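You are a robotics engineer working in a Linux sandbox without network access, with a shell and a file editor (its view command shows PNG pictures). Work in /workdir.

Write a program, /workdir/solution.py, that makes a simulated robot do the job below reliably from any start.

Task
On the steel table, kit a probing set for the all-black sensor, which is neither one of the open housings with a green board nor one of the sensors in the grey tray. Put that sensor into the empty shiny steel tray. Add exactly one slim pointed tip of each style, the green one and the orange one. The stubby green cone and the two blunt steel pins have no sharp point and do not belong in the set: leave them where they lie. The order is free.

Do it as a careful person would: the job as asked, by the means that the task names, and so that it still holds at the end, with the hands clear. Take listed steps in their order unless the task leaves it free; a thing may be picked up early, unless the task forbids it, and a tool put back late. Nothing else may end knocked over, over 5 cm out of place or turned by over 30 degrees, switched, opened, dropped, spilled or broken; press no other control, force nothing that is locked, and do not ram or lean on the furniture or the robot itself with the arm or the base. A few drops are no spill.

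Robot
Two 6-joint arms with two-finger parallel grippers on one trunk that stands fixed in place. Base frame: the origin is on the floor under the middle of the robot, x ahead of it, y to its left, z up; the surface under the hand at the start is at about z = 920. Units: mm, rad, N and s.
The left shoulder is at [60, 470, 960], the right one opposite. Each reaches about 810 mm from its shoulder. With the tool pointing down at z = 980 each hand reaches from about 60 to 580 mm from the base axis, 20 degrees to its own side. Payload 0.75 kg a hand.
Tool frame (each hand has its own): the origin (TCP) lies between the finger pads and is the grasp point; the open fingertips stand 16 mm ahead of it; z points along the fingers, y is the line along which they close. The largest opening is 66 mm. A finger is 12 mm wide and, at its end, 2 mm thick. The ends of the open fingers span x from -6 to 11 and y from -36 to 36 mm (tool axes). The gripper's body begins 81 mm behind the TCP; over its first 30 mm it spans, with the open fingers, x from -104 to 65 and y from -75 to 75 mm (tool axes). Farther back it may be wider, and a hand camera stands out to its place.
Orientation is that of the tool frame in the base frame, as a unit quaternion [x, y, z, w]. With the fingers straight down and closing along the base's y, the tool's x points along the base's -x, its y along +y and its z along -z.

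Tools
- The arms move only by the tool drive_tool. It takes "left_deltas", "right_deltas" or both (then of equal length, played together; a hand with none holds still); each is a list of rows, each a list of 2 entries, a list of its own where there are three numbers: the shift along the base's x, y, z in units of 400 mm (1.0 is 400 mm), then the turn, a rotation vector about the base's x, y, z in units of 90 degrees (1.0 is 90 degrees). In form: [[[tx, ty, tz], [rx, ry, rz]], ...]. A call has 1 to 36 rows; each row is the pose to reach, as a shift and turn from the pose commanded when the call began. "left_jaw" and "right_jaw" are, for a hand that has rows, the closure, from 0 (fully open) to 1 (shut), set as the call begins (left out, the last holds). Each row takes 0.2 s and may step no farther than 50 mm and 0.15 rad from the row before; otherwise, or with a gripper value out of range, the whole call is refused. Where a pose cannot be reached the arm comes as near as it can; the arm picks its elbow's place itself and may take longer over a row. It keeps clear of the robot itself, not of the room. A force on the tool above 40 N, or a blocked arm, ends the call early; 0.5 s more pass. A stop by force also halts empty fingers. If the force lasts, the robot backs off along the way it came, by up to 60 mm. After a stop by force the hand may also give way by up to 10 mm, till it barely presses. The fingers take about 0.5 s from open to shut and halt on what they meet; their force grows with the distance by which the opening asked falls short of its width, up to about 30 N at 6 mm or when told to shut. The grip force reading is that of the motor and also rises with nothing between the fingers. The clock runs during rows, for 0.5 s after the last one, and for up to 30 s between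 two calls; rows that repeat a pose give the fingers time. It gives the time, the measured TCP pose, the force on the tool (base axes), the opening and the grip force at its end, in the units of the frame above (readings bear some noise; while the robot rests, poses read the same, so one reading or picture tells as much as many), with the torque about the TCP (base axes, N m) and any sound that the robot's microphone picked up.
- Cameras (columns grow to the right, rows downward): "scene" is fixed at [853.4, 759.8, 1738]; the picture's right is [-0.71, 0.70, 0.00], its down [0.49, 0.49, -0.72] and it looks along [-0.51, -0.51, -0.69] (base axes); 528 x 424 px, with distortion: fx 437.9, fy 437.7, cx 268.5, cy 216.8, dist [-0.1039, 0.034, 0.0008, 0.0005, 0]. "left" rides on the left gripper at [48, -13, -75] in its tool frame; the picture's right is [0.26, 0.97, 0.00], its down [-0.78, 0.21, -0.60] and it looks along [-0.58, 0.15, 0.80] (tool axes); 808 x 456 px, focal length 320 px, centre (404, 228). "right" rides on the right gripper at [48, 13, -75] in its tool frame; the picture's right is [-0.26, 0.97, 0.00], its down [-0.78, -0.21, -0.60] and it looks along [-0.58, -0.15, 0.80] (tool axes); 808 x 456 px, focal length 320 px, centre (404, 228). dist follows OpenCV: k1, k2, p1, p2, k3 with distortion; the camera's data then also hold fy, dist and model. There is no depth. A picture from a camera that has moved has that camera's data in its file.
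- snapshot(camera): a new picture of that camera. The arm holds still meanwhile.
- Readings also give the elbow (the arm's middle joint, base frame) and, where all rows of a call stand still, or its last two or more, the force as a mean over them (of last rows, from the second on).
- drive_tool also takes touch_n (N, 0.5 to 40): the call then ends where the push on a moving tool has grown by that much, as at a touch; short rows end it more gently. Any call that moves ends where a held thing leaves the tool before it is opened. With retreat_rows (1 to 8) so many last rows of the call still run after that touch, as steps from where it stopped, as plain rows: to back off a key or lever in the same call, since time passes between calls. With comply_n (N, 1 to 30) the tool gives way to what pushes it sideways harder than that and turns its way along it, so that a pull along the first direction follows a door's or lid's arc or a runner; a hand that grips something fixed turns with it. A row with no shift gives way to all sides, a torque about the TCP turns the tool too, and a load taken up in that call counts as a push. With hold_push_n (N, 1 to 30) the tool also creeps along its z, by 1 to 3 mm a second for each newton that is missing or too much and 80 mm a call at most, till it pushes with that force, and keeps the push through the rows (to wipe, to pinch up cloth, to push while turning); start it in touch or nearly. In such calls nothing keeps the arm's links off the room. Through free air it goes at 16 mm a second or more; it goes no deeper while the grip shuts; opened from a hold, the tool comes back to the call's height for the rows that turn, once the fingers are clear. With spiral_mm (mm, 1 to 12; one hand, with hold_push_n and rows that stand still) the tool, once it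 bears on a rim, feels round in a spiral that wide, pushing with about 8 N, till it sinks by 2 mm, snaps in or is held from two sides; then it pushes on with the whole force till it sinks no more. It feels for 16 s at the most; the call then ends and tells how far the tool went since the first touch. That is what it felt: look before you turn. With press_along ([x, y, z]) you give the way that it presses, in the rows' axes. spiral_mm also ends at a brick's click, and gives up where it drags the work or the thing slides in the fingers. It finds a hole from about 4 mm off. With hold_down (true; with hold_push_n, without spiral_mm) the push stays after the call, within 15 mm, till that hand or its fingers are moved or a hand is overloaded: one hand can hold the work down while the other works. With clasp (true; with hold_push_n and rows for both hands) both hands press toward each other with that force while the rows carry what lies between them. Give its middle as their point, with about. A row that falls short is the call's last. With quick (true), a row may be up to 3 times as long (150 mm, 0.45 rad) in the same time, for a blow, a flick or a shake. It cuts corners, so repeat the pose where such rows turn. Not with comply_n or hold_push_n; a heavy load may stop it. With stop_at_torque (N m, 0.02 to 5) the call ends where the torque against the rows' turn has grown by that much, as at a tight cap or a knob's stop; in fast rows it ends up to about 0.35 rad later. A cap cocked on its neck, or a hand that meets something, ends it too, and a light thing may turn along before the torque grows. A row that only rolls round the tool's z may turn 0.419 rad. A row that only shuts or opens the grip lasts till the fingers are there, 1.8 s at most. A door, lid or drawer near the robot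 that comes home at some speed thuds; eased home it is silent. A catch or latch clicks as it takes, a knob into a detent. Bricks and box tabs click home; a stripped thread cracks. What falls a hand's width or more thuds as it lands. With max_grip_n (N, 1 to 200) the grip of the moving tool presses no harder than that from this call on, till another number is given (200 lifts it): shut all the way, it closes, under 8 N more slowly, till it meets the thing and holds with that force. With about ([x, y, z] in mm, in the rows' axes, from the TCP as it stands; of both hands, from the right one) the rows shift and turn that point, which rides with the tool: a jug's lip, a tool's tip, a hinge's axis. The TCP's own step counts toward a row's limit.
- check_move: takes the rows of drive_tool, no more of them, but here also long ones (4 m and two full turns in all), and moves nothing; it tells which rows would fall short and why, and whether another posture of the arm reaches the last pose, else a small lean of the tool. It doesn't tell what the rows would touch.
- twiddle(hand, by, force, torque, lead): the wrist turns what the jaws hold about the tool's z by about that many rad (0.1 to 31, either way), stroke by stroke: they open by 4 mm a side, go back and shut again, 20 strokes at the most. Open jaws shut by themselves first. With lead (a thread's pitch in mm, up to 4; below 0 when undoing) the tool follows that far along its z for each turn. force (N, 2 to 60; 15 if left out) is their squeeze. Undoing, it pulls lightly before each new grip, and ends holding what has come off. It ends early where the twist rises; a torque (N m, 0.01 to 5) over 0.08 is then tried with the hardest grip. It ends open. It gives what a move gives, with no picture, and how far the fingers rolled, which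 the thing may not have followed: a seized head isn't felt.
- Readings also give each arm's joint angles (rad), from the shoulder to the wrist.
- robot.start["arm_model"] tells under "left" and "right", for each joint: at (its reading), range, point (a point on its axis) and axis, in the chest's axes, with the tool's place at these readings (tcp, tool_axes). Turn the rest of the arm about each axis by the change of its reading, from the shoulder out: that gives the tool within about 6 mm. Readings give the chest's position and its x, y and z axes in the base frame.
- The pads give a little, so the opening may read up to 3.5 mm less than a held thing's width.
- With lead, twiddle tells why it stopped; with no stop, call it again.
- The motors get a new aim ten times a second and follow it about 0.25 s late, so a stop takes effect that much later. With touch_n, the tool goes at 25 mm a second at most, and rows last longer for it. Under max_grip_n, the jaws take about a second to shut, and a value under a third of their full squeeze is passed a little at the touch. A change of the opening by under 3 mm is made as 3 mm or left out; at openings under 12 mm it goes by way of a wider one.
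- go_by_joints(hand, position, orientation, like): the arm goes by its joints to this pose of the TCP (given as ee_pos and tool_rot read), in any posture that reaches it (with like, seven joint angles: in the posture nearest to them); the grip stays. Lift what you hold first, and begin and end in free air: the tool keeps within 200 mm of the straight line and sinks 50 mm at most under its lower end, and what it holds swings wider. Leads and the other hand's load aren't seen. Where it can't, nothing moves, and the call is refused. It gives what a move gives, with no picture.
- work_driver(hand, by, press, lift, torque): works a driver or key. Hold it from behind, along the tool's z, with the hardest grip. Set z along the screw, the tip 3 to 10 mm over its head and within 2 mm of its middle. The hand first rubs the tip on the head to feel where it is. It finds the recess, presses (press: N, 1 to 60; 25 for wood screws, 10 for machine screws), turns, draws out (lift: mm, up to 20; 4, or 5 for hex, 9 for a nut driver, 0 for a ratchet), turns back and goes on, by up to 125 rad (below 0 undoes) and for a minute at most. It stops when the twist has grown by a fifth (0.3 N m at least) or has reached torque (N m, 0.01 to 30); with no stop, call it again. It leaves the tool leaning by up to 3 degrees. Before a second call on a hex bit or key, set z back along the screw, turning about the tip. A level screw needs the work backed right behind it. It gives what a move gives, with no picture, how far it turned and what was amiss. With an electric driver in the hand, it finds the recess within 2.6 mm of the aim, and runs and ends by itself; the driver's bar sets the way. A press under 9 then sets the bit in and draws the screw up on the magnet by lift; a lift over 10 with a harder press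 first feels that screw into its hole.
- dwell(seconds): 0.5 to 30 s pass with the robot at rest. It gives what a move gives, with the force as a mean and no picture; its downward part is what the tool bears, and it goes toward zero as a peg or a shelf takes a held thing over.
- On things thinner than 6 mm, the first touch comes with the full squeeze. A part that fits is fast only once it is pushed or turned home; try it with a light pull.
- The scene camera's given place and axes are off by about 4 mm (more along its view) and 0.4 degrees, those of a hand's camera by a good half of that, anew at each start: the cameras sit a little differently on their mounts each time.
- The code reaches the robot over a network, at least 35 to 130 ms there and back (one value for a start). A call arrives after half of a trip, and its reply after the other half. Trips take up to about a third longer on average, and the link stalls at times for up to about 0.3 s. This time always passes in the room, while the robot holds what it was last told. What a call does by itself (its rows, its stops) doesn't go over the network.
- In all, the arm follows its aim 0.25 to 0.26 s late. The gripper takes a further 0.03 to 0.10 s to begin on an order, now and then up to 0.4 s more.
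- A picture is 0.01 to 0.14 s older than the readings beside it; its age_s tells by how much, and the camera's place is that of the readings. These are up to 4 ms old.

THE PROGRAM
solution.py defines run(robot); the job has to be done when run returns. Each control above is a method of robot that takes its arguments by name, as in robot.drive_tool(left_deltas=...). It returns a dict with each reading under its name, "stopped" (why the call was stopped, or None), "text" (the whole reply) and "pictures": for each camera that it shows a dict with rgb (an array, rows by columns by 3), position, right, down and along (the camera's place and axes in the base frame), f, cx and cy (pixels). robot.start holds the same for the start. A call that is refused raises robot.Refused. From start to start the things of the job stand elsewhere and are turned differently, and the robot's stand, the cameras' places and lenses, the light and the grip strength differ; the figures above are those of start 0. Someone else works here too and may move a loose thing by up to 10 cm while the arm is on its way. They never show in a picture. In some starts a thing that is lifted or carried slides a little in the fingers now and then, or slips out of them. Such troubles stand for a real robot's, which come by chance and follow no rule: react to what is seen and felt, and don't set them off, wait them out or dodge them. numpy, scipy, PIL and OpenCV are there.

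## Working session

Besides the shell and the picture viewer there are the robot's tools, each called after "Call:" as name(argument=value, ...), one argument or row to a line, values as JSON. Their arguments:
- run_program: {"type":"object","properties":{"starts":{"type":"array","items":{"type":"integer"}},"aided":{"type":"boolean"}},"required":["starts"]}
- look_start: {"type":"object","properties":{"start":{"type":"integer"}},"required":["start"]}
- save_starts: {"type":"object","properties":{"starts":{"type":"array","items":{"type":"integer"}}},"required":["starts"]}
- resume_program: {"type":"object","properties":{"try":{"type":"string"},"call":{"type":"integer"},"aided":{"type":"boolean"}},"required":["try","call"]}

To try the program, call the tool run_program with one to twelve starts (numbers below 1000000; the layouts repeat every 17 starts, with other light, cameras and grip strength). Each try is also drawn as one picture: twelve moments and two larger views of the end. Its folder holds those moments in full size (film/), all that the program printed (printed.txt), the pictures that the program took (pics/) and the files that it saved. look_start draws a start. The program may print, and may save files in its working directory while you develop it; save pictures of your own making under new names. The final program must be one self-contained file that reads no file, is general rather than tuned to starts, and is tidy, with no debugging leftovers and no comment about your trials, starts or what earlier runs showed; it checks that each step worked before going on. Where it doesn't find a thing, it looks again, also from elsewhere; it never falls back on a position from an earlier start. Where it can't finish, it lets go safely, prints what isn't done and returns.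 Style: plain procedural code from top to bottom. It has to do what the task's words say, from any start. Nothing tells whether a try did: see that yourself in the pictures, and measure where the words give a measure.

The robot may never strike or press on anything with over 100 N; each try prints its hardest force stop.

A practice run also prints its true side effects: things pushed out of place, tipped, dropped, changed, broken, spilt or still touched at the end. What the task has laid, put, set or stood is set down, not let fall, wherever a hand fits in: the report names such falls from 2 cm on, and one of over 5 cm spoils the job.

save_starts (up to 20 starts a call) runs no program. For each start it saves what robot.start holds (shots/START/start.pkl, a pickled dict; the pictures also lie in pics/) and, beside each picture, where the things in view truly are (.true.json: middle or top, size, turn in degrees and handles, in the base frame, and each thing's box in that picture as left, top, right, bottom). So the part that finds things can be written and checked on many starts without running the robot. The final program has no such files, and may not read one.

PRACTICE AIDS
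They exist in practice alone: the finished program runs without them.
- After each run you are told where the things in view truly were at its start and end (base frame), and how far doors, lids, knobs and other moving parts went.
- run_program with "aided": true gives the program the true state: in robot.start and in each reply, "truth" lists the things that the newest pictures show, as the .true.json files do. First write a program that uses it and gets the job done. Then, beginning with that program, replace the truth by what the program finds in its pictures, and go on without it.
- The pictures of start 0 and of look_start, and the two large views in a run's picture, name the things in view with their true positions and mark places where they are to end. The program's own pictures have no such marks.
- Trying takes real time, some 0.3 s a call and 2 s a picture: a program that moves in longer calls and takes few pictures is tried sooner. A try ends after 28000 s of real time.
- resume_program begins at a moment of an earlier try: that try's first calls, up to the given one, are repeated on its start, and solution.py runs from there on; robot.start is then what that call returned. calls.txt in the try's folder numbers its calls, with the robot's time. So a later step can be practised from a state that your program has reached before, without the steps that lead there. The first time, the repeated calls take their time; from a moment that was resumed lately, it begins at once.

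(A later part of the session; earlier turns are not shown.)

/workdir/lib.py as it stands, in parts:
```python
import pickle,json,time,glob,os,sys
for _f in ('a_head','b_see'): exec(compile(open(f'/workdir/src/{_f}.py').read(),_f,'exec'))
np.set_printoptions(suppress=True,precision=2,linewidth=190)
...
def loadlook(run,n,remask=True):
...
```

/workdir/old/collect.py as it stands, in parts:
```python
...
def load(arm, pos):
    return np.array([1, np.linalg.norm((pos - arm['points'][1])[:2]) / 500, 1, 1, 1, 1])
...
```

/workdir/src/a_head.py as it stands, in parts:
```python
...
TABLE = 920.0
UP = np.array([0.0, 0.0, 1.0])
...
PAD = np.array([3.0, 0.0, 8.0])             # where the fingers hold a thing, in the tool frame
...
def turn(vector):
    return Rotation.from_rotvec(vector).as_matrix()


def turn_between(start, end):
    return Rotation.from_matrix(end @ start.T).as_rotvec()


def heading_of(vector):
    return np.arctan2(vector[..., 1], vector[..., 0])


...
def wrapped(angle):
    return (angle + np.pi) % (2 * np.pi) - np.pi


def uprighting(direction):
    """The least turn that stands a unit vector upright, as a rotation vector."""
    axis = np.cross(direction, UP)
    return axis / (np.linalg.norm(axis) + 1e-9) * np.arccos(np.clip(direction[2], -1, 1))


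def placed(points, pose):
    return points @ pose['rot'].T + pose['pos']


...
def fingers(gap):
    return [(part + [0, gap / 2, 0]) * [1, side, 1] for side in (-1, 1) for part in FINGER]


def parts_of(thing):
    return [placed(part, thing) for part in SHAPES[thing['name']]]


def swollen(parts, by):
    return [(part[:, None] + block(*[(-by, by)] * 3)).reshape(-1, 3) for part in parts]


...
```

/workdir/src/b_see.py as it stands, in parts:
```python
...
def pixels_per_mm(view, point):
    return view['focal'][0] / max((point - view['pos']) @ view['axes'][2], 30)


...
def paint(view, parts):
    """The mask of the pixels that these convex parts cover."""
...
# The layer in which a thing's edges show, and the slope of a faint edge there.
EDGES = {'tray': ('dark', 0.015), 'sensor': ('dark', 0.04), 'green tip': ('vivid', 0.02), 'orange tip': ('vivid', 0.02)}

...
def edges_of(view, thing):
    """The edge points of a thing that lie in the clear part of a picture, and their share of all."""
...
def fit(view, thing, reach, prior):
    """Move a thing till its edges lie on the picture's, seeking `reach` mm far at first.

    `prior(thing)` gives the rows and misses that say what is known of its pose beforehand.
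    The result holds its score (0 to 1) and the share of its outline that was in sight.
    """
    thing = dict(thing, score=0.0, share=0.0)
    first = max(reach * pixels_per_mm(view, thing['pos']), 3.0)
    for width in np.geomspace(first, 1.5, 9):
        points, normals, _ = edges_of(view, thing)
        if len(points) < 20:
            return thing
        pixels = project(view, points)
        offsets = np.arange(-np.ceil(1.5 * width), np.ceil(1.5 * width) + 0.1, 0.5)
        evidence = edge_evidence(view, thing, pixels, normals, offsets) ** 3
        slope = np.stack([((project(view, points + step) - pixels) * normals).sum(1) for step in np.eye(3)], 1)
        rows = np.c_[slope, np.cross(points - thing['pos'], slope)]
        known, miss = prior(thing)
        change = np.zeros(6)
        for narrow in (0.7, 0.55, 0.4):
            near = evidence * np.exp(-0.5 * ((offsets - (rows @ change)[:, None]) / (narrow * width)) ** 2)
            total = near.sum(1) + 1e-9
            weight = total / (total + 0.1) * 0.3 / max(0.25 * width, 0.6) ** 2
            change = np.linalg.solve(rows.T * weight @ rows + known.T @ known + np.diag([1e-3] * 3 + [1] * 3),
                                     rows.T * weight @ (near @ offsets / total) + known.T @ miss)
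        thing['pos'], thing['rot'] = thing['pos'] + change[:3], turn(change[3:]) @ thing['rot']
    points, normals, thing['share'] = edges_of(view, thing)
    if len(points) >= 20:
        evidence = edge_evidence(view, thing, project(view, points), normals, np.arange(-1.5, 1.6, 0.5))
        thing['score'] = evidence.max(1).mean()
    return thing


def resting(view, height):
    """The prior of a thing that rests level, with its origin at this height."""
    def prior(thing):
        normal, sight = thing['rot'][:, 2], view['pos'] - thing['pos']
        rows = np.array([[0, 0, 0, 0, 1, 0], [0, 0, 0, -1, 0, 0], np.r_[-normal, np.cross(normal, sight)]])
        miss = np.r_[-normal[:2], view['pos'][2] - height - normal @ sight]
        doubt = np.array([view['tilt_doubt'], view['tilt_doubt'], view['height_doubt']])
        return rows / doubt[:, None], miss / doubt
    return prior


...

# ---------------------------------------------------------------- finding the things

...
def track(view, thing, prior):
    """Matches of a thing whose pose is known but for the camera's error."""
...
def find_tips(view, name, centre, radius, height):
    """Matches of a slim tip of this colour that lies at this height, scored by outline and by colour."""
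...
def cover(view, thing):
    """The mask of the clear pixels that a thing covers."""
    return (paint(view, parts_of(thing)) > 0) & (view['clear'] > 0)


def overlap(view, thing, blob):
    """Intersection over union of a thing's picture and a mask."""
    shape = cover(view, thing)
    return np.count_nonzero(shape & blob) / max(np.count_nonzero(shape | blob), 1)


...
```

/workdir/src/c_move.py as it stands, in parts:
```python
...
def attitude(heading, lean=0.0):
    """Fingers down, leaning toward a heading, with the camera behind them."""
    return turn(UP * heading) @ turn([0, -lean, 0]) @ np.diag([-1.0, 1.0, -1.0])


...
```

View /workdir/z.png

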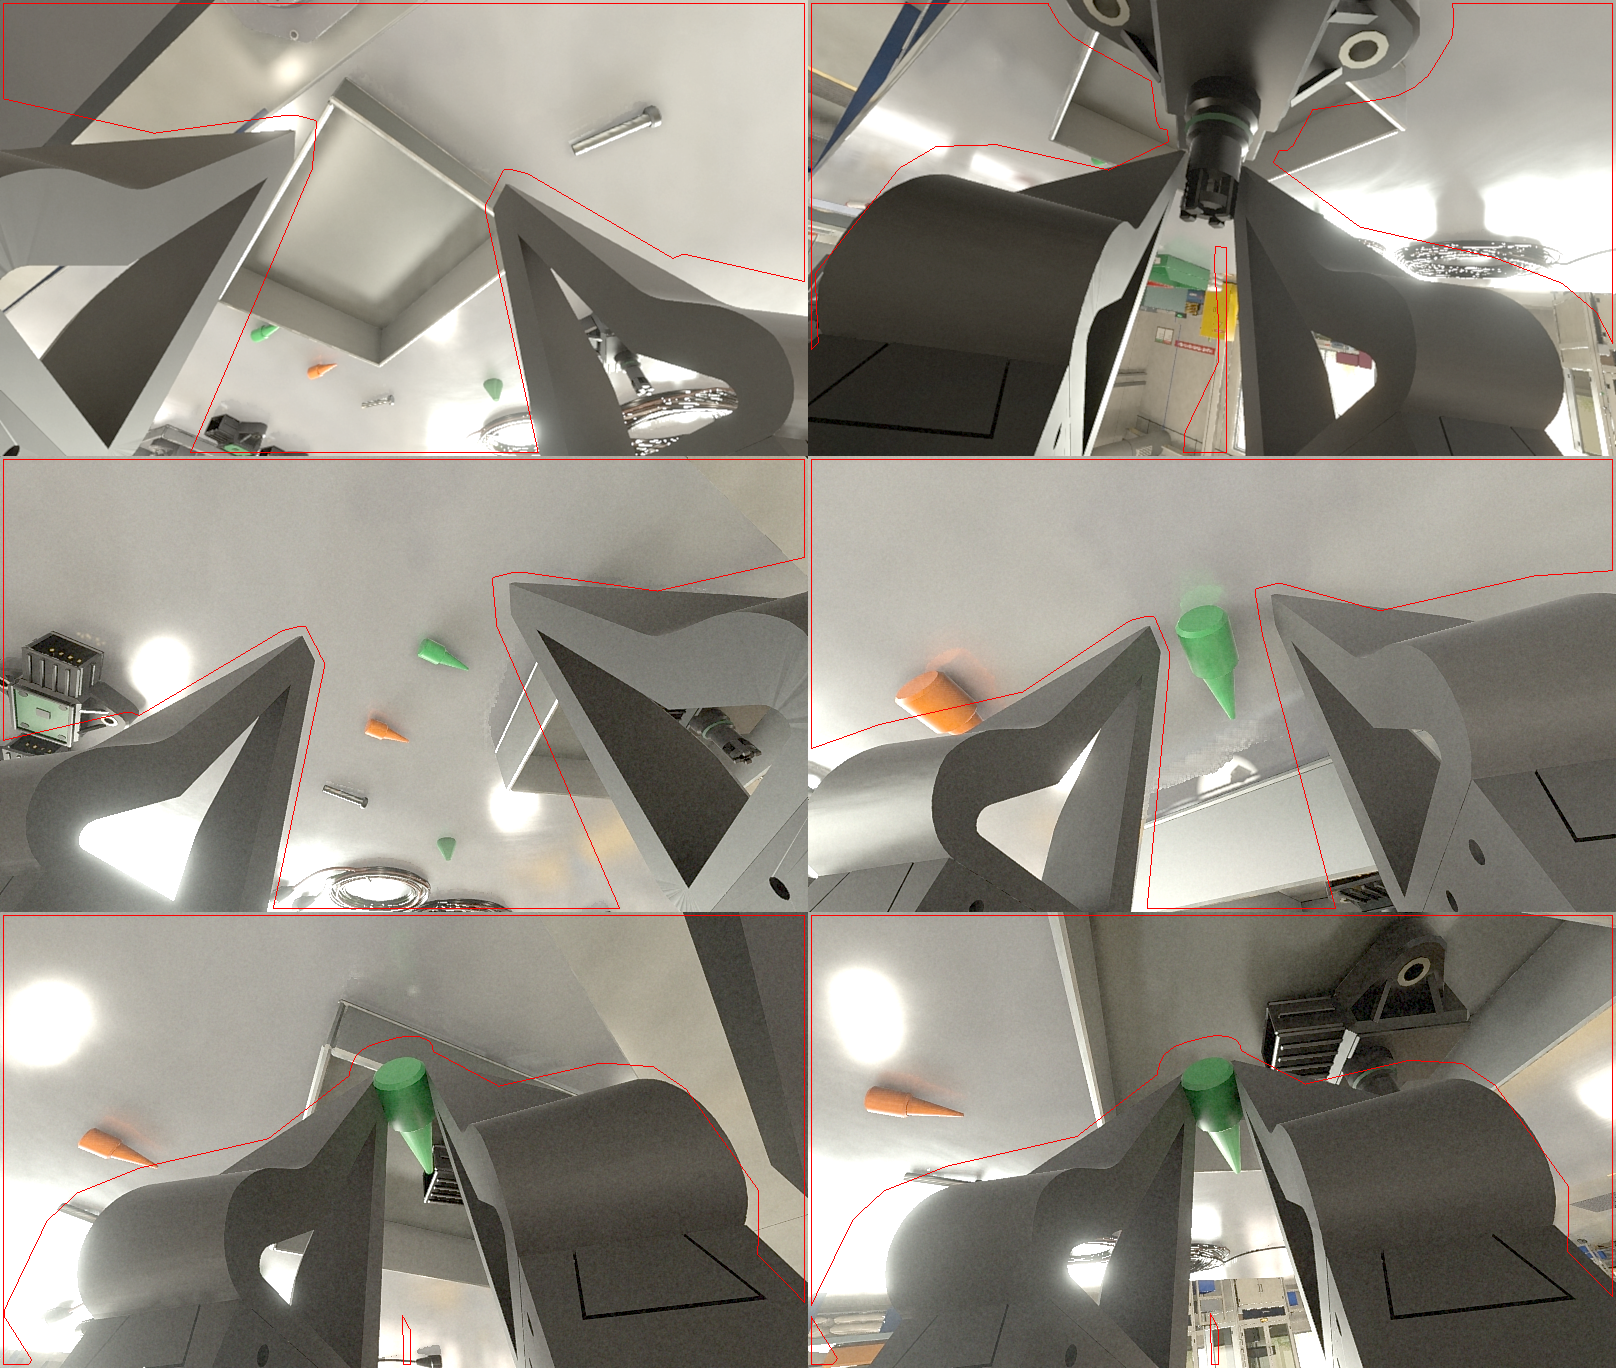

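```bash
cd /workdir && python - <<'EOF'
p='/workdir/src/b_see.py';t=open(p).read()
t=t.replace("""    first = max(reach * pixels_per_mm(view, thing['pos']), 3.0)
    for width in np.geomspace(first, 1.5, 9):""","""    scale = pixels_per_mm(view, thing['pos'])
    for width in np.geomspace(max(reach * scale, 3.0), 1.5, 9):""")
t=t.replace("weight = total / (total + 0.1) * 0.3 / max(0.25 * width, 0.6) ** 2","weight = total / (total + 0.1) * WEIGHT / (max(0.25 * width, 0.6) ** 2 + (0.5 * scale) ** 2)")
t=t.replace("np.diag([1e-3] * 3 + [1] * 3)","np.diag([1e-4] * 3 + [0.1] * 3)")
t=t.replace("EDGES = {","WEIGHT = 0.07\nEDGES = {")
a=t.index("def resting(");b=t.index("# ---------------------------------------------------------------- finding the things")
t=t[:a]+'''def resting(view, height, known=None):
    """The prior of a thing that rests level with its origin at this height, and near its known pose if it has one."""
    def prior(thing):
        normal, sight = thing['rot'][:, 2], view['pos'] - thing['pos']
        rows = np.array([[0, 0, 0, 0, 1, 0], [0, 0, 0, -1, 0, 0], np.r_[-normal, np.cross(normal, sight)]])
        miss = np.r_[-normal[:2], view['pos'][2] - height - normal @ sight]
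        doubt = [view['tilt_doubt'], view['tilt_doubt'], view['height_doubt']]
        if known is not None:
            rows = np.vstack([rows, np.eye(6)[[0, 1, 5]]])
            miss = np.r_[miss, (known['pos'] - thing['pos'])[:2], turn_between(thing['rot'], known['rot'])[2]]
            doubt += [20, 20, 0.15]
        return rows / np.c_[doubt], miss / doubt
    return prior


'''+t[b:]
open(p,'w').write(t)
EOF
cat > t13.py <<'EOF'
from lib import *
import lib
for run in ['008_start5','008_start0']:
  for f in sorted(glob.glob(f'runs/{run}/look*.pkl'))[:42]:
    n=int(f[-6:-4]);v,d=loadlook(run,n)
    k=d['known']
    if k is None: continue
    s=f"{n:2d} {k['name']:10s}"
    h=round(k['pos'][2])
    for W in (0.8,0.07):
        lib.WEIGHT=W
        if k['name'].endswith('tip'): ms=find_tips(v,k['name'],k['pos'],150,h)
        else: ms=track(v,k,resting(v,h,k))
        if not ms: s+=' none';continue
        m=max(ms,key=lambda m:m['score']*min(1,1.5*m['share']))
        up=m['rot'][:,2]; dh=(v['pos']-m['pos'])@up-(v['pos'][2]-h)
        s+=f" | {m['score']:.2f}/{m['share']:.2f} d{(m['pos']-k['pos']).round(0)!s:18} tilt {np.degrees(uprighting(up))[:2].round(1)!s:12} dh {dh:5.1f} dyaw {np.degrees(wrapped(heading_of(m['rot'][:,0])-heading_of(k['rot'][:,0]))):5.1f}"
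    print(s)
EOF
python t13.py
```

```text
 5 tray       | 0.65/0.62 d[-3.  9. -2.]      tilt [-0.9 -1.3]  dh  -3.1 dyaw   1.2 | 0.65/0.62 d[-3.  9. -3.]      tilt [-0.8 -1.1]  dh  -2.0 dyaw   1.2
 6 sensor     | 0.63/1.00 d[11. -6. -0.]      tilt [0.5 0.5]    dh   2.8 dyaw  -0.0 | 0.62/1.00 d[10. -6.  0.]      tilt [0.2 0. ]    dh   0.1 dyaw   0.0
 7 sensor     | 0.63/0.51 d[-5. -2.  0.]      tilt [1.1 1.2]    dh   2.8 dyaw   0.0 | 0.63/0.53 d[-5. -2. -0.]      tilt [0.5 0.1]    dh   0.5 dyaw   0.3
 8 sensor     | 0.58/0.54 d[ 0.  1. -0.]      tilt [1.4 2. ]    dh   3.4 dyaw  -0.4 | 0.56/0.55 d[-0.  1. -1.]      tilt [0.5 0. ]    dh   0.7 dyaw   0.1
 9 tray       | 0.74/0.35 d[-4. -2. -6.]      tilt [-0.1 -1.5]  dh   1.3 dyaw  -0.1 | 0.74/0.35 d[-3. -2. -6.]      tilt [-0.1 -1. ]  dh   3.1 dyaw  -0.0
10 tray       | 0.74/0.28 d[-1. -2. -0.]      tilt [-1.  -0.4]  dh  -1.8 dyaw   0.4 | 0.73/0.28 d[-1. -1. -1.]      tilt [-0.4 -0.1]  dh   0.2 dyaw   0.1
11 tray       | 0.62/0.39 d[-1.  8.  7.]      tilt [-0.3 -2.3]  dh -14.0 dyaw  -0.6 | 0.63/0.39 d[2. 6. 2.]         tilt [-0.  -0.4]  dh  -3.2 dyaw  -0.2
12 sensor     | 0.60/0.61 d[-6. -2.  5.]      tilt [0.1 1. ]    dh  -2.6 dyaw  -2.8 | 0.60/0.61 d[-5. -3.  3.]      tilt [0.  0.6]    dh  -2.0 dyaw  -2.8
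13 tray       | 0.68/0.70 d[-10.  21.   3.]   tilt [-3.   0.9]  dh   9.0 dyaw   3.1 | 0.66/0.69 d[-13.  19.   6.]   tilt [-2.   0.2]  dh   1.2 dyaw   2.6
14 green tip  | 0.90/1.00 d[ 1. -3.  1.]      tilt [-0.2 -0. ]  dh  -0.3 dyaw  -1.6 | 0.90/1.00 d[ 1. -2.  0.]      tilt [-0.  0.]    dh  -0.3 dyaw  -1.6
15 green tip  | 0.95/1.00 d[-1. -1.  5.]      tilt [-0.4  0. ]  dh  -4.3 dyaw  -1.1 | 0.96/1.00 d[-1. -0.  4.]      tilt [-0.3  0. ]  dh  -3.2 dyaw  -1.1
16 green tip  | 0.94/1.00 d[ 1.  1. -0.]      tilt [-0.2  0. ]  dh   0.5 dyaw  -0.2 | 0.94/1.00 d[ 1.  1. -0.]      tilt [ 0. -0.]    dh   0.3 dyaw  -0.2
17 tray       | 0.68/0.12 d[-2. -0.  5.]      tilt [-1.6 -0.9]  dh  -2.7 dyaw  -1.6 | 0.65/0.13 d[-0. -1.  1.]      tilt [-0.3 -0.3]  dh  -1.2 dyaw  -1.8
18 tray       | 0.68/0.14 d[-4.  1.  6.]      tilt [-2.3 -1.7]  dh  -2.5 dyaw  -0.5 | 0.70/0.15 d[-1. -0.  1.]      tilt [-0.5 -0.3]  dh  -0.8 dyaw  -1.4
19 tray       | 0.77/0.37 d[ 0. -7. -1.]      tilt [3.4 0.1]    dh -11.0 dyaw  -0.4 | 0.76/0.37 d[ 0. -6. -1.]      tilt [1.9 0.8]    dh  -5.9 dyaw  -0.7
20 tray       | 0.73/0.27 d[-1.  4. -9.]      tilt [-5.4 -3. ]  dh  14.9 dyaw   0.1 | 0.65/0.25 d[-0.  7. -0.]      tilt [-0.6 -0.3]  dh   0.8 dyaw   1.5
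21 tray       | 0.65/0.39 d[ 1.  8. -7.]      tilt [-3.3 -0.7]  dh  15.7 dyaw   2.4 | 0.64/0.40 d[ 1.  0. -2.]      tilt [ 0.8 -0.1]  dh  -0.5 dyaw  -0.5
22 sensor     | 0.67/0.32 d[ 13.   8. -12.]   tilt [ 1.2 -0.9]  dh   5.6 dyaw   4.0 | 0.65/0.33 d[8. 1. 1.]         tilt [-0.  0.]    dh  -0.3 dyaw   2.3
23 sensor     | 0.62/0.67 d[ 15.   7. -12.]   tilt [2.5 3. ]    dh  10.1 dyaw   4.7 | 0.62/0.64 d[ 7.  0. -1.]      tilt [0.8 0.6]    dh  -0.1 dyaw   7.4
24 green tip  | 0.92/0.48 d[-3. -2. 14.]      tilt [-0.6  1.3]  dh -10.1 dyaw  -2.0 | 0.91/0.50 d[3. 2. 2.]         tilt [-0.1  0.2]  dh  -1.7 dyaw  -2.7
25 green tip  | 0.76/0.91 d[ 15.  22. -17.]   tilt [ 1.6 -1.3]  dh  10.8 dyaw  -1.7 | 0.75/0.89 d[10. 16. -6.]      tilt [ 0.6 -0.5]  dh   3.4 dyaw  -2.3
26 orange tip | 0.84/0.67 d[ 6. -0. 25.]      tilt [-1.2  2.4]  dh -18.5 dyaw  -3.0 | 0.84/0.73 d[20. 10.  2.]      tilt [-0.1  0.2]  dh  -1.2 dyaw -10.5
27 orange tip | 0.95/1.00 d[-7. -8. 19.]      tilt [-1.2  0.5]  dh -16.7 dyaw   1.1 | 0.94/1.00 d[-6. -5. 17.]      tilt [-1.6  0.4]  dh -13.9 dyaw   1.4
28 orange tip | 0.93/1.00 d[ 1. -1.  2.]      tilt [-0.6  0. ]  dh  -0.4 dyaw  -0.4 | 0.94/1.00 d[ 1. -1.  1.]      tilt [-0.2  0. ]  dh  -1.1 dyaw  -0.5
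29 orange tip | 0.74/1.00 d[-1.  3. -1.]      tilt [ 0.1 -0.1]  dh   1.1 dyaw 176.5 | 0.80/1.00 d[-1.  1. -1.]      tilt [ 0. -0.]    dh   0.7 dyaw  -0.7
30 orange tip none none
31 orange tip | 0.87/0.79 d[-2. -0. -3.]      tilt [ 0.4 -0.3]  dh   1.9 dyaw -175.1 | 0.86/0.78 d[-4. -1. -0.]      tilt [ 0. -0.]    dh   0.2 dyaw -174.7
32 orange tip | 0.94/1.00 d[ 4. -2.  4.]      tilt [-0.8  0.1]  dh  -2.3 dyaw  -1.3 | 0.94/1.00 d[ 4. -2.  3.]      tilt [-0.4  0.1]  dh  -2.4 dyaw  -1.4
33 orange tip | 0.76/0.85 d[-1.  2. -1.]      tilt [-0.1 -0. ]  dh   1.0 dyaw 178.5 | 0.76/0.85 d[-1.  2. -1.]      tilt [ 0.1 -0. ]  dh   0.6 dyaw 178.5
34 orange tip none none
35 orange tip | 0.87/0.76 d[-1.  0. -4.]      tilt [ 0.4 -0.3]  dh   2.8 dyaw -176.9 | 0.87/0.75 d[-3. -1. -1.]      tilt [ 0.  -0.1]  dh   0.4 dyaw -176.4
36 orange tip | 0.94/1.00 d[ 3. -2.  5.]      tilt [-0.8  0.1]  dh  -3.2 dyaw  -1.9 | 0.95/1.00 d[ 3. -1.  4.]      tilt [-0.5  0.1]  dh  -3.2 dyaw  -1.9
37 orange tip | 0.86/0.77 d[-1.  1. -1.]      tilt [-0.2 -0. ]  dh   1.4 dyaw  -0.3 | 0.86/0.76 d[-1.  1. -1.]      tilt [ 0. -0.]    dh   0.6 dyaw  -0.5
38 tray       | 0.64/0.42 d[-3. -6. -5.]      tilt [ 1.5 -0.7]  dh  -0.9 dyaw  -3.0 | 0.63/0.42 d[-2. -5. -6.]      tilt [ 1.1 -0.4]  dh   2.0 dyaw  -2.7
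39 sensor     | 0.72/0.27 d[ -0.   5. -14.]   tilt [ 1.6 -0.8]  dh   6.2 dyaw  -0.9 | 0.68/0.26 d[-6. -2. -3.]      tilt [ 0.3 -0.2]  dh   1.5 dyaw   0.6
40 sensor     | 0.60/0.72 d[-4. -1. -9.]      tilt [ 2.7 -0.6]  dh  -1.3 dyaw   5.3 | 0.57/0.70 d[-5. -3. -6.]      tilt [ 0.9 -0. ]  dh   2.7 dyaw   5.6
41 green tip  | 0.91/1.00 d[-12. -17.   6.]   tilt [-0.8  0.8]  dh  -3.1 dyaw   2.6 | 0.91/1.00 d[-11. -16.   3.]   tilt [-0.3  0.3]  dh  -2.0 dyaw   2.5
42 orange tip | 0.85/0.72 d[-1.  4. -1.]      tilt [ 0.3 -0.1]  dh   0.8 dyaw   1.2 | 0.84/0.71 d[-2.  3.  0.]      tilt [0. 0.]      dh  -0.0 dyaw   1.5
 5 tray       | 0.74/0.69 d[ 5. -0.  6.]      tilt [ 1.7 -3.2]  dh  -8.6 dyaw   5.7 | 0.73/0.69 d[ 5. -0.  6.]      tilt [ 1.8 -3. ]  dh  -7.3 dyaw   5.7
 6 sensor     | 0.70/1.00 d[21. -3. -1.]      tilt [2.4 2.9]    dh  13.7 dyaw  -1.5 | 0.68/1.00 d[18. -2.  1.]      tilt [1.3 0.3]    dh   0.8 dyaw  -1.4
 7 sensor     | 0.59/0.55 d[-3.  1. -2.]      tilt [3.9 2. ]    dh   7.3 dyaw   1.2 | 0.49/0.54 d[-3.  0. -1.]      tilt [0.2 0. ]    dh   1.5 dyaw   4.1
 8 sensor     | 0.48/0.56 d[ 1.  4. -1.]      tilt [2.5 1. ]    dh   3.0 dyaw   1.2 | 0.45/0.60 d[ 4.  5. -4.]      tilt [ 0.3 -0.3]  dh   3.7 dyaw   2.4
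 9 tray       | 0.65/0.34 d[-5. -2.  1.]      tilt [ 1.4 -2.6]  dh  -2.5 dyaw   0.3 | 0.62/0.35 d[-2.  0.  5.]      tilt [ 1.1 -0.5]  dh  -2.4 dyaw   0.8
10 tray       | 0.79/0.31 d[-3.  0.  0.]      tilt [-2.3 -0.7]  dh  -5.4 dyaw   3.1 | 0.78/0.30 d[-2. -0. -1.]      tilt [-0.9 -0.4]  dh  -1.5 dyaw   2.7
11 tray       | 0.63/0.44 d[  3.   5. -10.]   tilt [-0.8  4.9]  dh  16.7 dyaw  -3.0 | 0.65/0.40 d[ 1.  5. -3.]      tilt [-0.9 -0.6]  dh  -0.9 dyaw  -3.4
12 sensor     | 0.68/0.43 d[-16.   2.  12.]   tilt [1.4 0.7]    dh  -7.6 dyaw   0.6 | 0.68/0.43 d[-12.  -3.   4.]   tilt [0.4 0.2]    dh  -2.5 dyaw   0.9
13 tray       | 0.65/0.57 d[ 10. -15. -10.]   tilt [-0.2 -4.5]  dh   0.6 dyaw  -4.9 | 0.64/0.57 d[  9. -15. -10.]   tilt [-0.2 -4.2]  dh   1.2 dyaw  -5.1
14 green tip  | 0.92/1.00 d[-3. 14.  2.]      tilt [-0.6  0.1]  dh  -1.0 dyaw  -2.5 | 0.93/1.00 d[-2. 15.  1.]      tilt [-0.1  0.1]  dh  -0.6 dyaw  -2.7
15 green tip  | 0.94/1.00 d[-1. -7. -1.]      tilt [-0.3 -0.1]  dh   1.1 dyaw  -0.6 | 0.93/1.00 d[-1. -7. -0.]      tilt [-0. -0.]    dh   0.3 dyaw  -0.6
16 green tip  | 0.94/1.00 d[ 0. -2.  1.]      tilt [-0.7  0.1]  dh  -0.2 dyaw  -0.9 | 0.94/1.00 d[ 0. -2.  1.]      tilt [-0.1  0. ]  dh  -0.6 dyaw  -1.0
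17 tray       | 0.00/0.00 d[ 0.  2. 10.]      tilt [-0.   2.4]  dh  -5.3 dyaw   2.6 | 0.00/0.00 d[-1.  4.  0.]      tilt [0.  0.1]    dh  -0.2 dyaw   2.4
18 tray       | 0.55/0.10 d[1. 1. 2.]         tilt [0.4 1.1]    dh  -1.5 dyaw   1.1 | 0.59/0.09 d[1. 1. 0.]         tilt [0.1 0. ]    dh  -0.5 dyaw   0.8
19 tray       | 0.73/0.07 d[-4.  2.  4.]      tilt [-0.3 -0.5]  dh  -3.0 dyaw   0.6 | 0.70/0.07 d[-3.  3.  0.]      tilt [-0.  -0.1]  dh  -0.4 dyaw   0.7
20 tray       | 0.63/0.17 d[5. 1. 2.]         tilt [-1.5  0.9]  dh   2.0 dyaw   2.3 | 0.58/0.17 d[ 5. -5.  0.]      tilt [0.1 0.1]    dh   0.2 dyaw   0.3
21 tray       | 0.70/0.16 d[ 3. -3.  4.]      tilt [-0.1  0.7]  dh  -2.3 dyaw  -1.2 | 0.73/0.16 d[ 3. -3.  1.]      tilt [0.1 0.2]    dh  -0.6 dyaw  -1.2
22 tray       | 0.61/0.36 d[1. 1. 1.]         tilt [-0.2 -0.8]  dh  -1.7 dyaw   0.7 | 0.61/0.36 d[ 1.  1. -0.]      tilt [-0.1 -0.3]  dh  -0.3 dyaw   0.6
23 sensor     | 0.47/0.20 d[ 3. -2.  0.]      tilt [-0.2 -0.1]  dh   0.3 dyaw   6.5 | 0.47/0.21 d[ 3. -1.  0.]      tilt [-0.  0.]    dh  -0.2 dyaw   4.5
24 sensor     | 0.58/0.68 d[-0.  3. -5.]      tilt [-1.1 -3.8]  dh   1.0 dyaw   9.8 | 0.54/0.70 d[ 2.  2. -6.]      tilt [ 0.1 -1.4]  dh   2.8 dyaw   7.9
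25 green tip  | 0.94/0.52 d[ 7. 10. -0.]      tilt [-0. -0.]    dh   0.1 dyaw   1.6 | 0.94/0.52 d[ 7. 10.  0.]      tilt [-0.  0.]    dh  -0.0 dyaw   1.7
26 green tip  | 0.92/1.00 d[ 3. 11.  7.]      tilt [-1.2  0.2]  dh  -4.0 dyaw   2.8 | 0.93/1.00 d[ 4. 14.  2.]      tilt [-0.3  0.1]  dh  -1.4 dyaw   2.6
27 green tip  | 0.96/1.00 d[-2. -9. -4.]      tilt [-0.3 -0.1]  dh   4.2 dyaw  -0.9 | 0.94/1.00 d[ -3. -10.  -2.]   tilt [ 0.1 -0. ]  dh   1.8 dyaw  -1.0
28 green tip  | 0.93/1.00 d[-1. -2.  2.]      tilt [-0.6  0.1]  dh  -1.3 dyaw  -0.7 | 0.95/1.00 d[-1. -2.  2.]      tilt [-0.1  0. ]  dh  -1.5 dyaw  -0.7
29 tray       | 0.31/0.13 d[-19.   2.   4.]   tilt [-0.6  2.2]  dh   0.9 dyaw  13.1 | 0.28/0.13 d[-17.  -3.  -1.]   tilt [-0.2 -0.2]  dh   0.7 dyaw   9.6
30 tray       | 0.59/0.09 d[ 3. -0.  2.]      tilt [1.  1.3]    dh  -1.8 dyaw   0.1 | 0.58/0.09 d[2. 1. 1.]         tilt [-0.   0.2]  dh  -1.0 dyaw   0.8
31 tray       | 0.65/0.08 d[-4. -0.  2.]      tilt [ 0.4 -0.1]  dh  -3.5 dyaw   0.6 | 0.64/0.08 d[-3.  0.  0.]      tilt [0.1 0. ]    dh  -0.4 dyaw   1.0
32 tray       | 0.59/0.16 d[ 8. -8. -2.]      tilt [2.3 1. ]    dh   2.7 dyaw  -0.8 | 0.60/0.16 d[ 7. -5.  1.]      tilt [0.1 0.5]    dh   0.8 dyaw  -0.6
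33 tray       | 0.71/0.14 d[ 5. -3.  5.]      tilt [0.8 2.2]    dh  -2.6 dyaw  -0.8 | 0.69/0.13 d[ 4. -3.  1.]      tilt [0.2 0.5]    dh  -0.5 dyaw  -1.0
34 tray       | 0.62/0.37 d[ 3. -1.  2.]      tilt [0.5 0.9]    dh  -1.4 dyaw   0.0 | 0.61/0.37 d[ 3. -1.  2.]      tilt [0.1 0.4]    dh  -1.7 dyaw   0.0
35 sensor     | 0.47/0.22 d[-1. -3. -1.]      tilt [-0.2 -0.2]  dh   1.0 dyaw  -2.9 | 0.46/0.22 d[-1. -3. -1.]      tilt [ 0.  -0.1]  dh   0.4 dyaw  -2.3
36 sensor     | 0.56/0.61 d[-4.  3. -4.]      tilt [-1.4 -3.2]  dh   3.0 dyaw  -0.2 | 0.55/0.61 d[-2.  2. -6.]      tilt [ 0.2 -1.3]  dh   2.9 dyaw  -1.5
37 green tip  | 0.92/0.49 d[ 8.  9. -1.]      tilt [ 0.1 -0.1]  dh   0.4 dyaw   0.9 | 0.91/0.49 d[ 7.  9. -0.]      tilt [ 0. -0.]    dh   0.1 dyaw   1.2
38 green tip  | 0.91/1.00 d[4. 9. 7.]         tilt [-1.2  0.1]  dh  -3.9 dyaw   2.6 | 0.94/1.00 d[ 4. 12.  2.]      tilt [-0.3  0. ]  dh  -1.5 dyaw   2.5
39 green tip  | 0.94/1.00 d[-4. -9. -4.]      tilt [-0.1 -0.1]  dh   3.7 dyaw  -1.0 | 0.92/1.00 d[-4. -9. -2.]      tilt [ 0.1 -0. ]  dh   1.9 dyaw  -1.0
40 green tip  | 0.94/1.00 d[-1. -1.  1.]      tilt [-0.5  0. ]  dh  -0.2 dyaw  -1.0 | 0.94/1.00 d[-1. -1.  1.]      tilt [-0.1  0. ]  dh  -0.5 dyaw  -1.0
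41 tray       | 0.40/0.08 d[-15.   7.  -5.]   tilt [-0.  -0.4]  dh   4.0 dyaw   0.8 | 0.40/0.08 d[-13.   5.  -1.]   tilt [-0.  0.]    dh   0.8 dyaw   0.4
42 tray       | 0.47/0.12 d[-18.  11. -11.]   tilt [ 0.2 -3.8]  dh   3.8 dyaw   3.4 | 0.54/0.09 d[-1.  3.  0.]      tilt [-0.  0.]    dh  -0.2 dyaw   1.5
```

```bash
cd /workdir && cat > t14.py <<'EOF'
from lib import *
import lib
for _f in ('c_move',): exec(compile(open(f'/workdir/src/{_f}.py').read(),_f,'exec'))
Rt=np.array([[0.2575,0.966,0.0],[-0.775,0.2065,-0.597],[-0.577,0.154,0.802]]);EYE=np.array([47.7,-12.7,-75])
def pose_for(point,ahead,height,lean):
    rot=attitude(0,lean);sight=rot@np.array([-.966*np.sin(ahead),.258*np.sin(ahead),np.cos(ahead)]);eye=rot@EYE
    return dict(pos=point+sight*(height+eye[2]-point[2])/sight[2]-eye,rot=rot)
def view_for(t,gap,holds):
    ax=Rt@t['rot'].T
    v=dict(rgb=np.zeros((456,808,3),np.uint8),pos=placed(EYE,t),axes=ax,focal=np.array([320.,320]),centre=np.array([403.5,227.5]),dist=np.zeros(5))
    hid=[placed(p,t) for p in swollen(fingers(gap),2)+(swollen(parts_of(holds),3) if holds else [])]
    c=1-cv2.dilate(paint(v,hid),np.ones((7,7)));c[:3]=0;c[:,:3]=0;c[:,-3:]=0;c[-3:]=0;v['clear']=c.astype(np.float32);return v
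tip=dict(name='green tip',pos=PAD,rot=np.diag([-1.,1,-1]))
R=attitude(0,.6).T
sens=[dict(name='sensor',rot=R@turn(UP*y),pos=PAD-R@[0,0,63]) for y in (0,1.57,3.14)]
for label,gap,holds,hs,leans in (('open',66,[None],(130,160,190),(0,.3)),('tip',13.6,[tip],(105,130,160),(.5,.7,.85)),('sensor',17.5,sens,(150,175),(.5,.62,.75))):
  for h in hs:
    for lean in leans:
      s=f'{label} h{h} lean {lean}: '
      for ahead in (.1,.17,.24,.31,.38,.45,.55):
        t=pose_for(np.array([0,0,TABLE+25]),ahead,TABLE+h,lean);sh=[]
        for hd in holds:
            v=view_for(t,gap,hd)
            sh+=[edges_of(v,dict(name='tray',pos=np.array([0,0,TABLE]),rot=turn(UP*y)))[2] for y in np.arange(0,3.14,.26)]
        s+=f' {ahead}:{np.mean(sh):.2f}/{np.min(sh):.2f}({-t["pos"][0]:.0f})'
      print(s)
EOF
python t14.py
cat > t15.py <<'EOF'
from lib import *
for run in ['008_start5','008_start0']:
  for f in sorted(glob.glob(f'runs/{run}/look*.pkl'))[:60]:
    n=int(f[-6:-4]);d=pickle.load(open(f,'rb'));k=d['found']
    if k is None or not k['name'].endswith('tip') or d['tool'] is None: continue
    v,d=loadlook(run,n)
    if abs(wrapped(heading_of(k['rot'][:,0])-1.57))>2: k=dict(k,rot=turn(UP*np.pi)@k['rot']);k=fit(v,k,4,resting(v,928))
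    layer=v[k['name'].split()[0]]*v['clear'];c=cover(v,k)
    _,lab=cv2.connectedComponents(np.uint8(layer>.15));l=np.bincount(lab[c]).argmax();col=np.percentile(layer[lab==l],75)
    print(n,k['name'],round(col,2),[round(overlap(v,k,(lab==l)&(layer>col*x)),2) for x in (.4,.5,.6,.7,.8)])
EOF
python t15.py
```

```text
open h130 lean 0:  0.1:0.40/0.34(-30) 0.17:0.42/0.36(-18) 0.24:0.44/0.37(-5) 0.31:0.46/0.38(8) 0.38:0.48/0.39(22) 0.45:0.51/0.41(36) 0.55:0.60/0.47(59)
open h130 lean 0.3:  0.1:0.43/0.36(0) 0.17:0.45/0.38(14) 0.24:0.47/0.40(28) 0.31:0.49/0.41(43) 0.38:0.52/0.43(61) 0.45:0.59/0.49(80) 0.55:0.67/0.59(112)
open h160 lean 0:  0.1:0.44/0.38(-27) 0.17:0.46/0.38(-13) 0.24:0.47/0.39(2) 0.31:0.50/0.41(17) 0.38:0.53/0.42(33) 0.45:0.60/0.49(50) 0.55:0.68/0.62(77)
open h160 lean 0.3:  0.1:0.47/0.41(13) 0.17:0.49/0.42(29) 0.24:0.51/0.44(46) 0.31:0.55/0.46(64) 0.38:0.61/0.51(84) 0.45:0.69/0.66(107) 0.55:0.71/0.63(145)
open h190 lean 0:  0.1:0.48/0.40(-24) 0.17:0.50/0.42(-8) 0.24:0.52/0.43(9) 0.31:0.55/0.45(27) 0.38:0.61/0.51(45) 0.45:0.68/0.65(64) 0.55:0.73/0.65(94)
open h190 lean 0.3:  0.1:0.51/0.46(25) 0.17:0.54/0.48(44) 0.24:0.57/0.48(63) 0.31:0.62/0.53(85) 0.38:0.71/0.68(108) 0.45:0.77/0.70(134) 0.55:0.76/0.65(178)
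tip h105 lean 0.5:  0.1:0.32/0.27(6) 0.17:0.33/0.28(18) 0.24:0.34/0.27(33) 0.31:0.35/0.25(49) 0.38:0.37/0.27(67) 0.45:0.42/0.35(89) 0.55:0.41/0.38(129)
tip h105 lean 0.7:  0.1:0.41/0.36(24) 0.17:0.42/0.36(40) 0.24:0.43/0.35(59) 0.31:0.48/0.38(81) 0.38:0.52/0.47(109) 0.45:0.52/0.48(145) 0.55:0.24/0.19(220)
tip h105 lean 0.85:  0.1:0.47/0.44(42) 0.17:0.52/0.47(63) 0.24:0.58/0.49(88) 0.31:0.64/0.58(122) 0.38:0.66/0.61(167) 0.45:0.45/0.39(233) 0.55:0.01/0.00(410)
tip h130 lean 0.5:  0.1:0.38/0.32(23) 0.17:0.38/0.31(38) 0.24:0.39/0.31(55) 0.31:0.41/0.31(75) 0.38:0.45/0.31(97) 0.45:0.49/0.43(123) 0.55:0.38/0.34(171)
tip h130 lean 0.7:  0.1:0.46/0.41(50) 0.17:0.48/0.42(69) 0.24:0.51/0.42(92) 0.31:0.57/0.51(120) 0.38:0.60/0.51(155) 0.45:0.53/0.49(199) 0.55:0.16/0.12(292)
tip h130 lean 0.85:  0.1:0.52/0.47(77) 0.17:0.58/0.51(103) 0.24:0.67/0.60(135) 0.31:0.70/0.63(177) 0.38:0.67/0.60(235) 0.45:0.36/0.29(318) 0.55:0.00/0.00(542)
tip h160 lean 0.5:  0.1:0.42/0.37(43) 0.17:0.43/0.37(62) 0.24:0.44/0.36(82) 0.31:0.49/0.35(105) 0.38:0.54/0.46(132) 0.45:0.54/0.51(164) 0.55:0.30/0.27(222)
tip h160 lean 0.7:  0.1:0.50/0.46(81) 0.17:0.54/0.47(105) 0.24:0.58/0.48(133) 0.31:0.65/0.58(167) 0.38:0.66/0.59(209) 0.45:0.47/0.41(264) 0.55:0.05/0.01(378)
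tip h160 lean 0.85:  0.1:0.56/0.50(119) 0.17:0.64/0.57(151) 0.24:0.75/0.70(192) 0.31:0.77/0.72(244) 0.38:0.62/0.57(316) 0.45:0.26/0.19(421) 0.55:0.00/0.00(702)
sensor h150 lean 0.5:  0.1:0.25/0.14(36) 0.17:0.27/0.15(54) 0.24:0.29/0.15(73) 0.31:0.29/0.13(95) 0.38:0.27/0.13(121) 0.45:0.24/0.14(151) 0.55:0.18/0.12(205)
sensor h150 lean 0.62:  0.1:0.23/0.11(56) 0.17:0.27/0.13(76) 0.24:0.29/0.15(99) 0.31:0.29/0.15(126) 0.38:0.27/0.12(158) 0.45:0.24/0.13(198) 0.55:0.08/0.03(276)
sensor h150 lean 0.75:  0.1:0.20/0.07(81) 0.17:0.23/0.09(105) 0.24:0.25/0.11(135) 0.31:0.27/0.12(171) 0.38:0.27/0.11(217) 0.45:0.20/0.13(278) 0.55:0.00/0.00(415)
sensor h175 lean 0.5:  0.1:0.19/0.07(53) 0.17:0.22/0.09(73) 0.24:0.24/0.12(96) 0.31:0.24/0.11(121) 0.38:0.23/0.10(150) 0.45:0.22/0.10(184) 0.55:0.13/0.07(247)
sensor h175 lean 0.62:  0.1:0.17/0.05(77) 0.17:0.20/0.08(101) 0.24:0.22/0.10(127) 0.31:0.24/0.11(158) 0.38:0.24/0.10(196) 0.45:0.21/0.10(242) 0.55:0.05/0.01(332)
sensor h175 lean 0.75:  0.1:0.12/0.01(109) 0.17:0.16/0.03(138) 0.24:0.19/0.07(172) 0.31:0.21/0.09(215) 0.38:0.23/0.10(268) 0.45:0.13/0.06(340) 0.55:0.00/0.00(500)
14 green tip 0.48 [np.float64(0.96), np.float64(0.9), np.float64(0.8), np.float64(0.71), np.float64(0.62)]
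15 green tip 0.51 [np.float64(0.98), np.float64(0.95), np.float64(0.91), np.float64(0.85), np.float64(0.65)]
16 green tip 0.44 [np.float64(0.95), np.float64(0.94), np.float64(0.92), np.float64(0.88), np.float64(0.82)]
25 green tip 0.44 [np.float64(0.73), np.float64(0.75), np.float64(0.79), np.float64(0.77), np.float64(0.68)]
26 orange tip 0.53 [np.float64(0.85), np.float64(0.87), np.float64(0.87), np.float64(0.84), np.float64(0.77)]
27 orange tip 0.48 [np.float64(0.88), np.float64(0.95), np.float64(0.93), np.float64(0.9), np.float64(0.85)]
28 orange tip 0.5 [np.float64(0.83), np.float64(0.93), np.float64(0.92), np.float64(0.86), np.float64(0.81)]
29 orange tip 0.45 [np.float64(0.73), np.float64(0.8), np.float64(0.87), np.float64(0.9), np.float64(0.86)]
31 orange tip 0.53 [np.float64(0.88), np.float64(0.86), np.float64(0.83), np.float64(0.76), np.float64(0.67)]
32 orange tip 0.49 [np.float64(0.83), np.float64(0.93), np.float64(0.91), np.float64(0.87), np.float64(0.81)]
33 orange tip 0.44 [np.float64(0.74), np.float64(0.83), np.float64(0.93), np.float64(0.92), np.float64(0.89)]
35 orange tip 0.53 [np.float64(0.88), np.float64(0.87), np.float64(0.83), np.float64(0.77), np.float64(0.69)]
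36 orange tip 0.49 [np.float64(0.83), np.float64(0.94), np.float64(0.91), np.float64(0.87), np.float64(0.81)]
37 orange tip 0.44 [np.float64(0.75), np.float64(0.86), np.float64(0.96), np.float64(0.95), np.float64(0.92)]
41 green tip 0.47 [np.float64(0.94), np.float64(0.91), np.float64(0.81), np.float64(0.7), np.float64(0.57)]
42 orange tip 0.53 [np.float64(0.87), np.float64(0.85), np.float64(0.81), np.float64(0.75), np.float64(0.68)]
43 orange tip 0.49 [np.float64(0.88), np.float64(0.96), np.float64(0.93), np.float64(0.89), np.float64(0.83)]
44 orange tip 0.44 [np.float64(0.72), np.float64(0.81), np.float64(0.88), np.float64(0.91), np.float64(0.88)]
45 orange tip 0.49 [np.float64(0.82), np.float64(0.94), np.float64(0.92), np.float64(0.88), np.float64(0.83)]
46 orange tip 0.45 [np.float64(0.7), np.float64(0.77), np.float64(0.86), np.float64(0.89), np.float64(0.86)]
48 orange tip 0.53 [np.float64(0.87), np.float64(0.85), np.float64(0.82), np.float64(0.75), np.float64(0.67)]
49 orange tip 0.49 [np.float64(0.84), np.float64(0.93), np.float64(0.93), np.float64(0.89), np.float64(0.84)]
50 orange tip 0.44 [np.float64(0.71), np.float64(0.8), np.float64(0.92), np.float64(0.95), np.float64(0.92)]
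52 orange tip 0.53 [np.float64(0.86), np.float64(0.86), np.float64(0.83), np.float64(0.78), np.float64(0.68)]
53 orange tip 0.49 [np.float64(0.84), np.float64(0.95), np.float64(0.92), np.float64(0.88), np.float64(0.83)]
54 orange tip 0.43 [np.float64(0.74), np.float64(0.84), np.float64(0.94), np.float64(0.94), np.float64(0.91)]
58 green tip 0.46 [np.float64(0.96), np.float64(0.93), np.float64(0.84), np.float64(0.7), np.float64(0.59)]
59 orange tip 0.53 [np.float64(0.87), np.float64(0.85), np.float64(0.81), np.float64(0.76), np.float64(0.67)]
60 orange tip 0.49 [np.float64(0.87), np.float64(0.94), np.float64(0.93), np.float64(0.88), np.float64(0.83)]
14 green tip 0.48 [np.float64(0.94), np.float64(0.92), np.float64(0.83), np.float64(0.72), np.float64(0.61)]
15 green tip 0.52 [np.float64(0.99), np.float64(0.94), np.float64(0.88), np.float64(0.8), np.float64(0.66)]
16 green tip 0.51 [np.float64(0.97), np.float64(0.94), np.float64(0.9), np.float64(0.81), np.float64(0.68)]
26 green tip 0.49 [np.float64(0.92), np.float64(0.92), np.float64(0.86), np.float64(0.78), np.float64(0.64)]
27 green tip 0.52 [np.float64(0.97), np.float64(0.97), np.float64(0.91), np.float64(0.84), np.float64(0.7)]
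28 green tip 0.49 [np.float64(0.96), np.float64(0.94), np.float64(0.9), np.float64(0.83), np.float64(0.68)]
38 green tip 0.49 [np.float64(0.94), np.float64(0.91), np.float64(0.85), np.float64(0.75), np.float64(0.63)]
39 green tip 0.52 [np.float64(0.98), np.float64(0.94), np.float64(0.89), np.float64(0.81), np.float64(0.67)]
40 green tip 0.49 [np.float64(0.96), np.float64(0.94), np.float64(0.9), np.float64(0.84), np.float64(0.68)]
```

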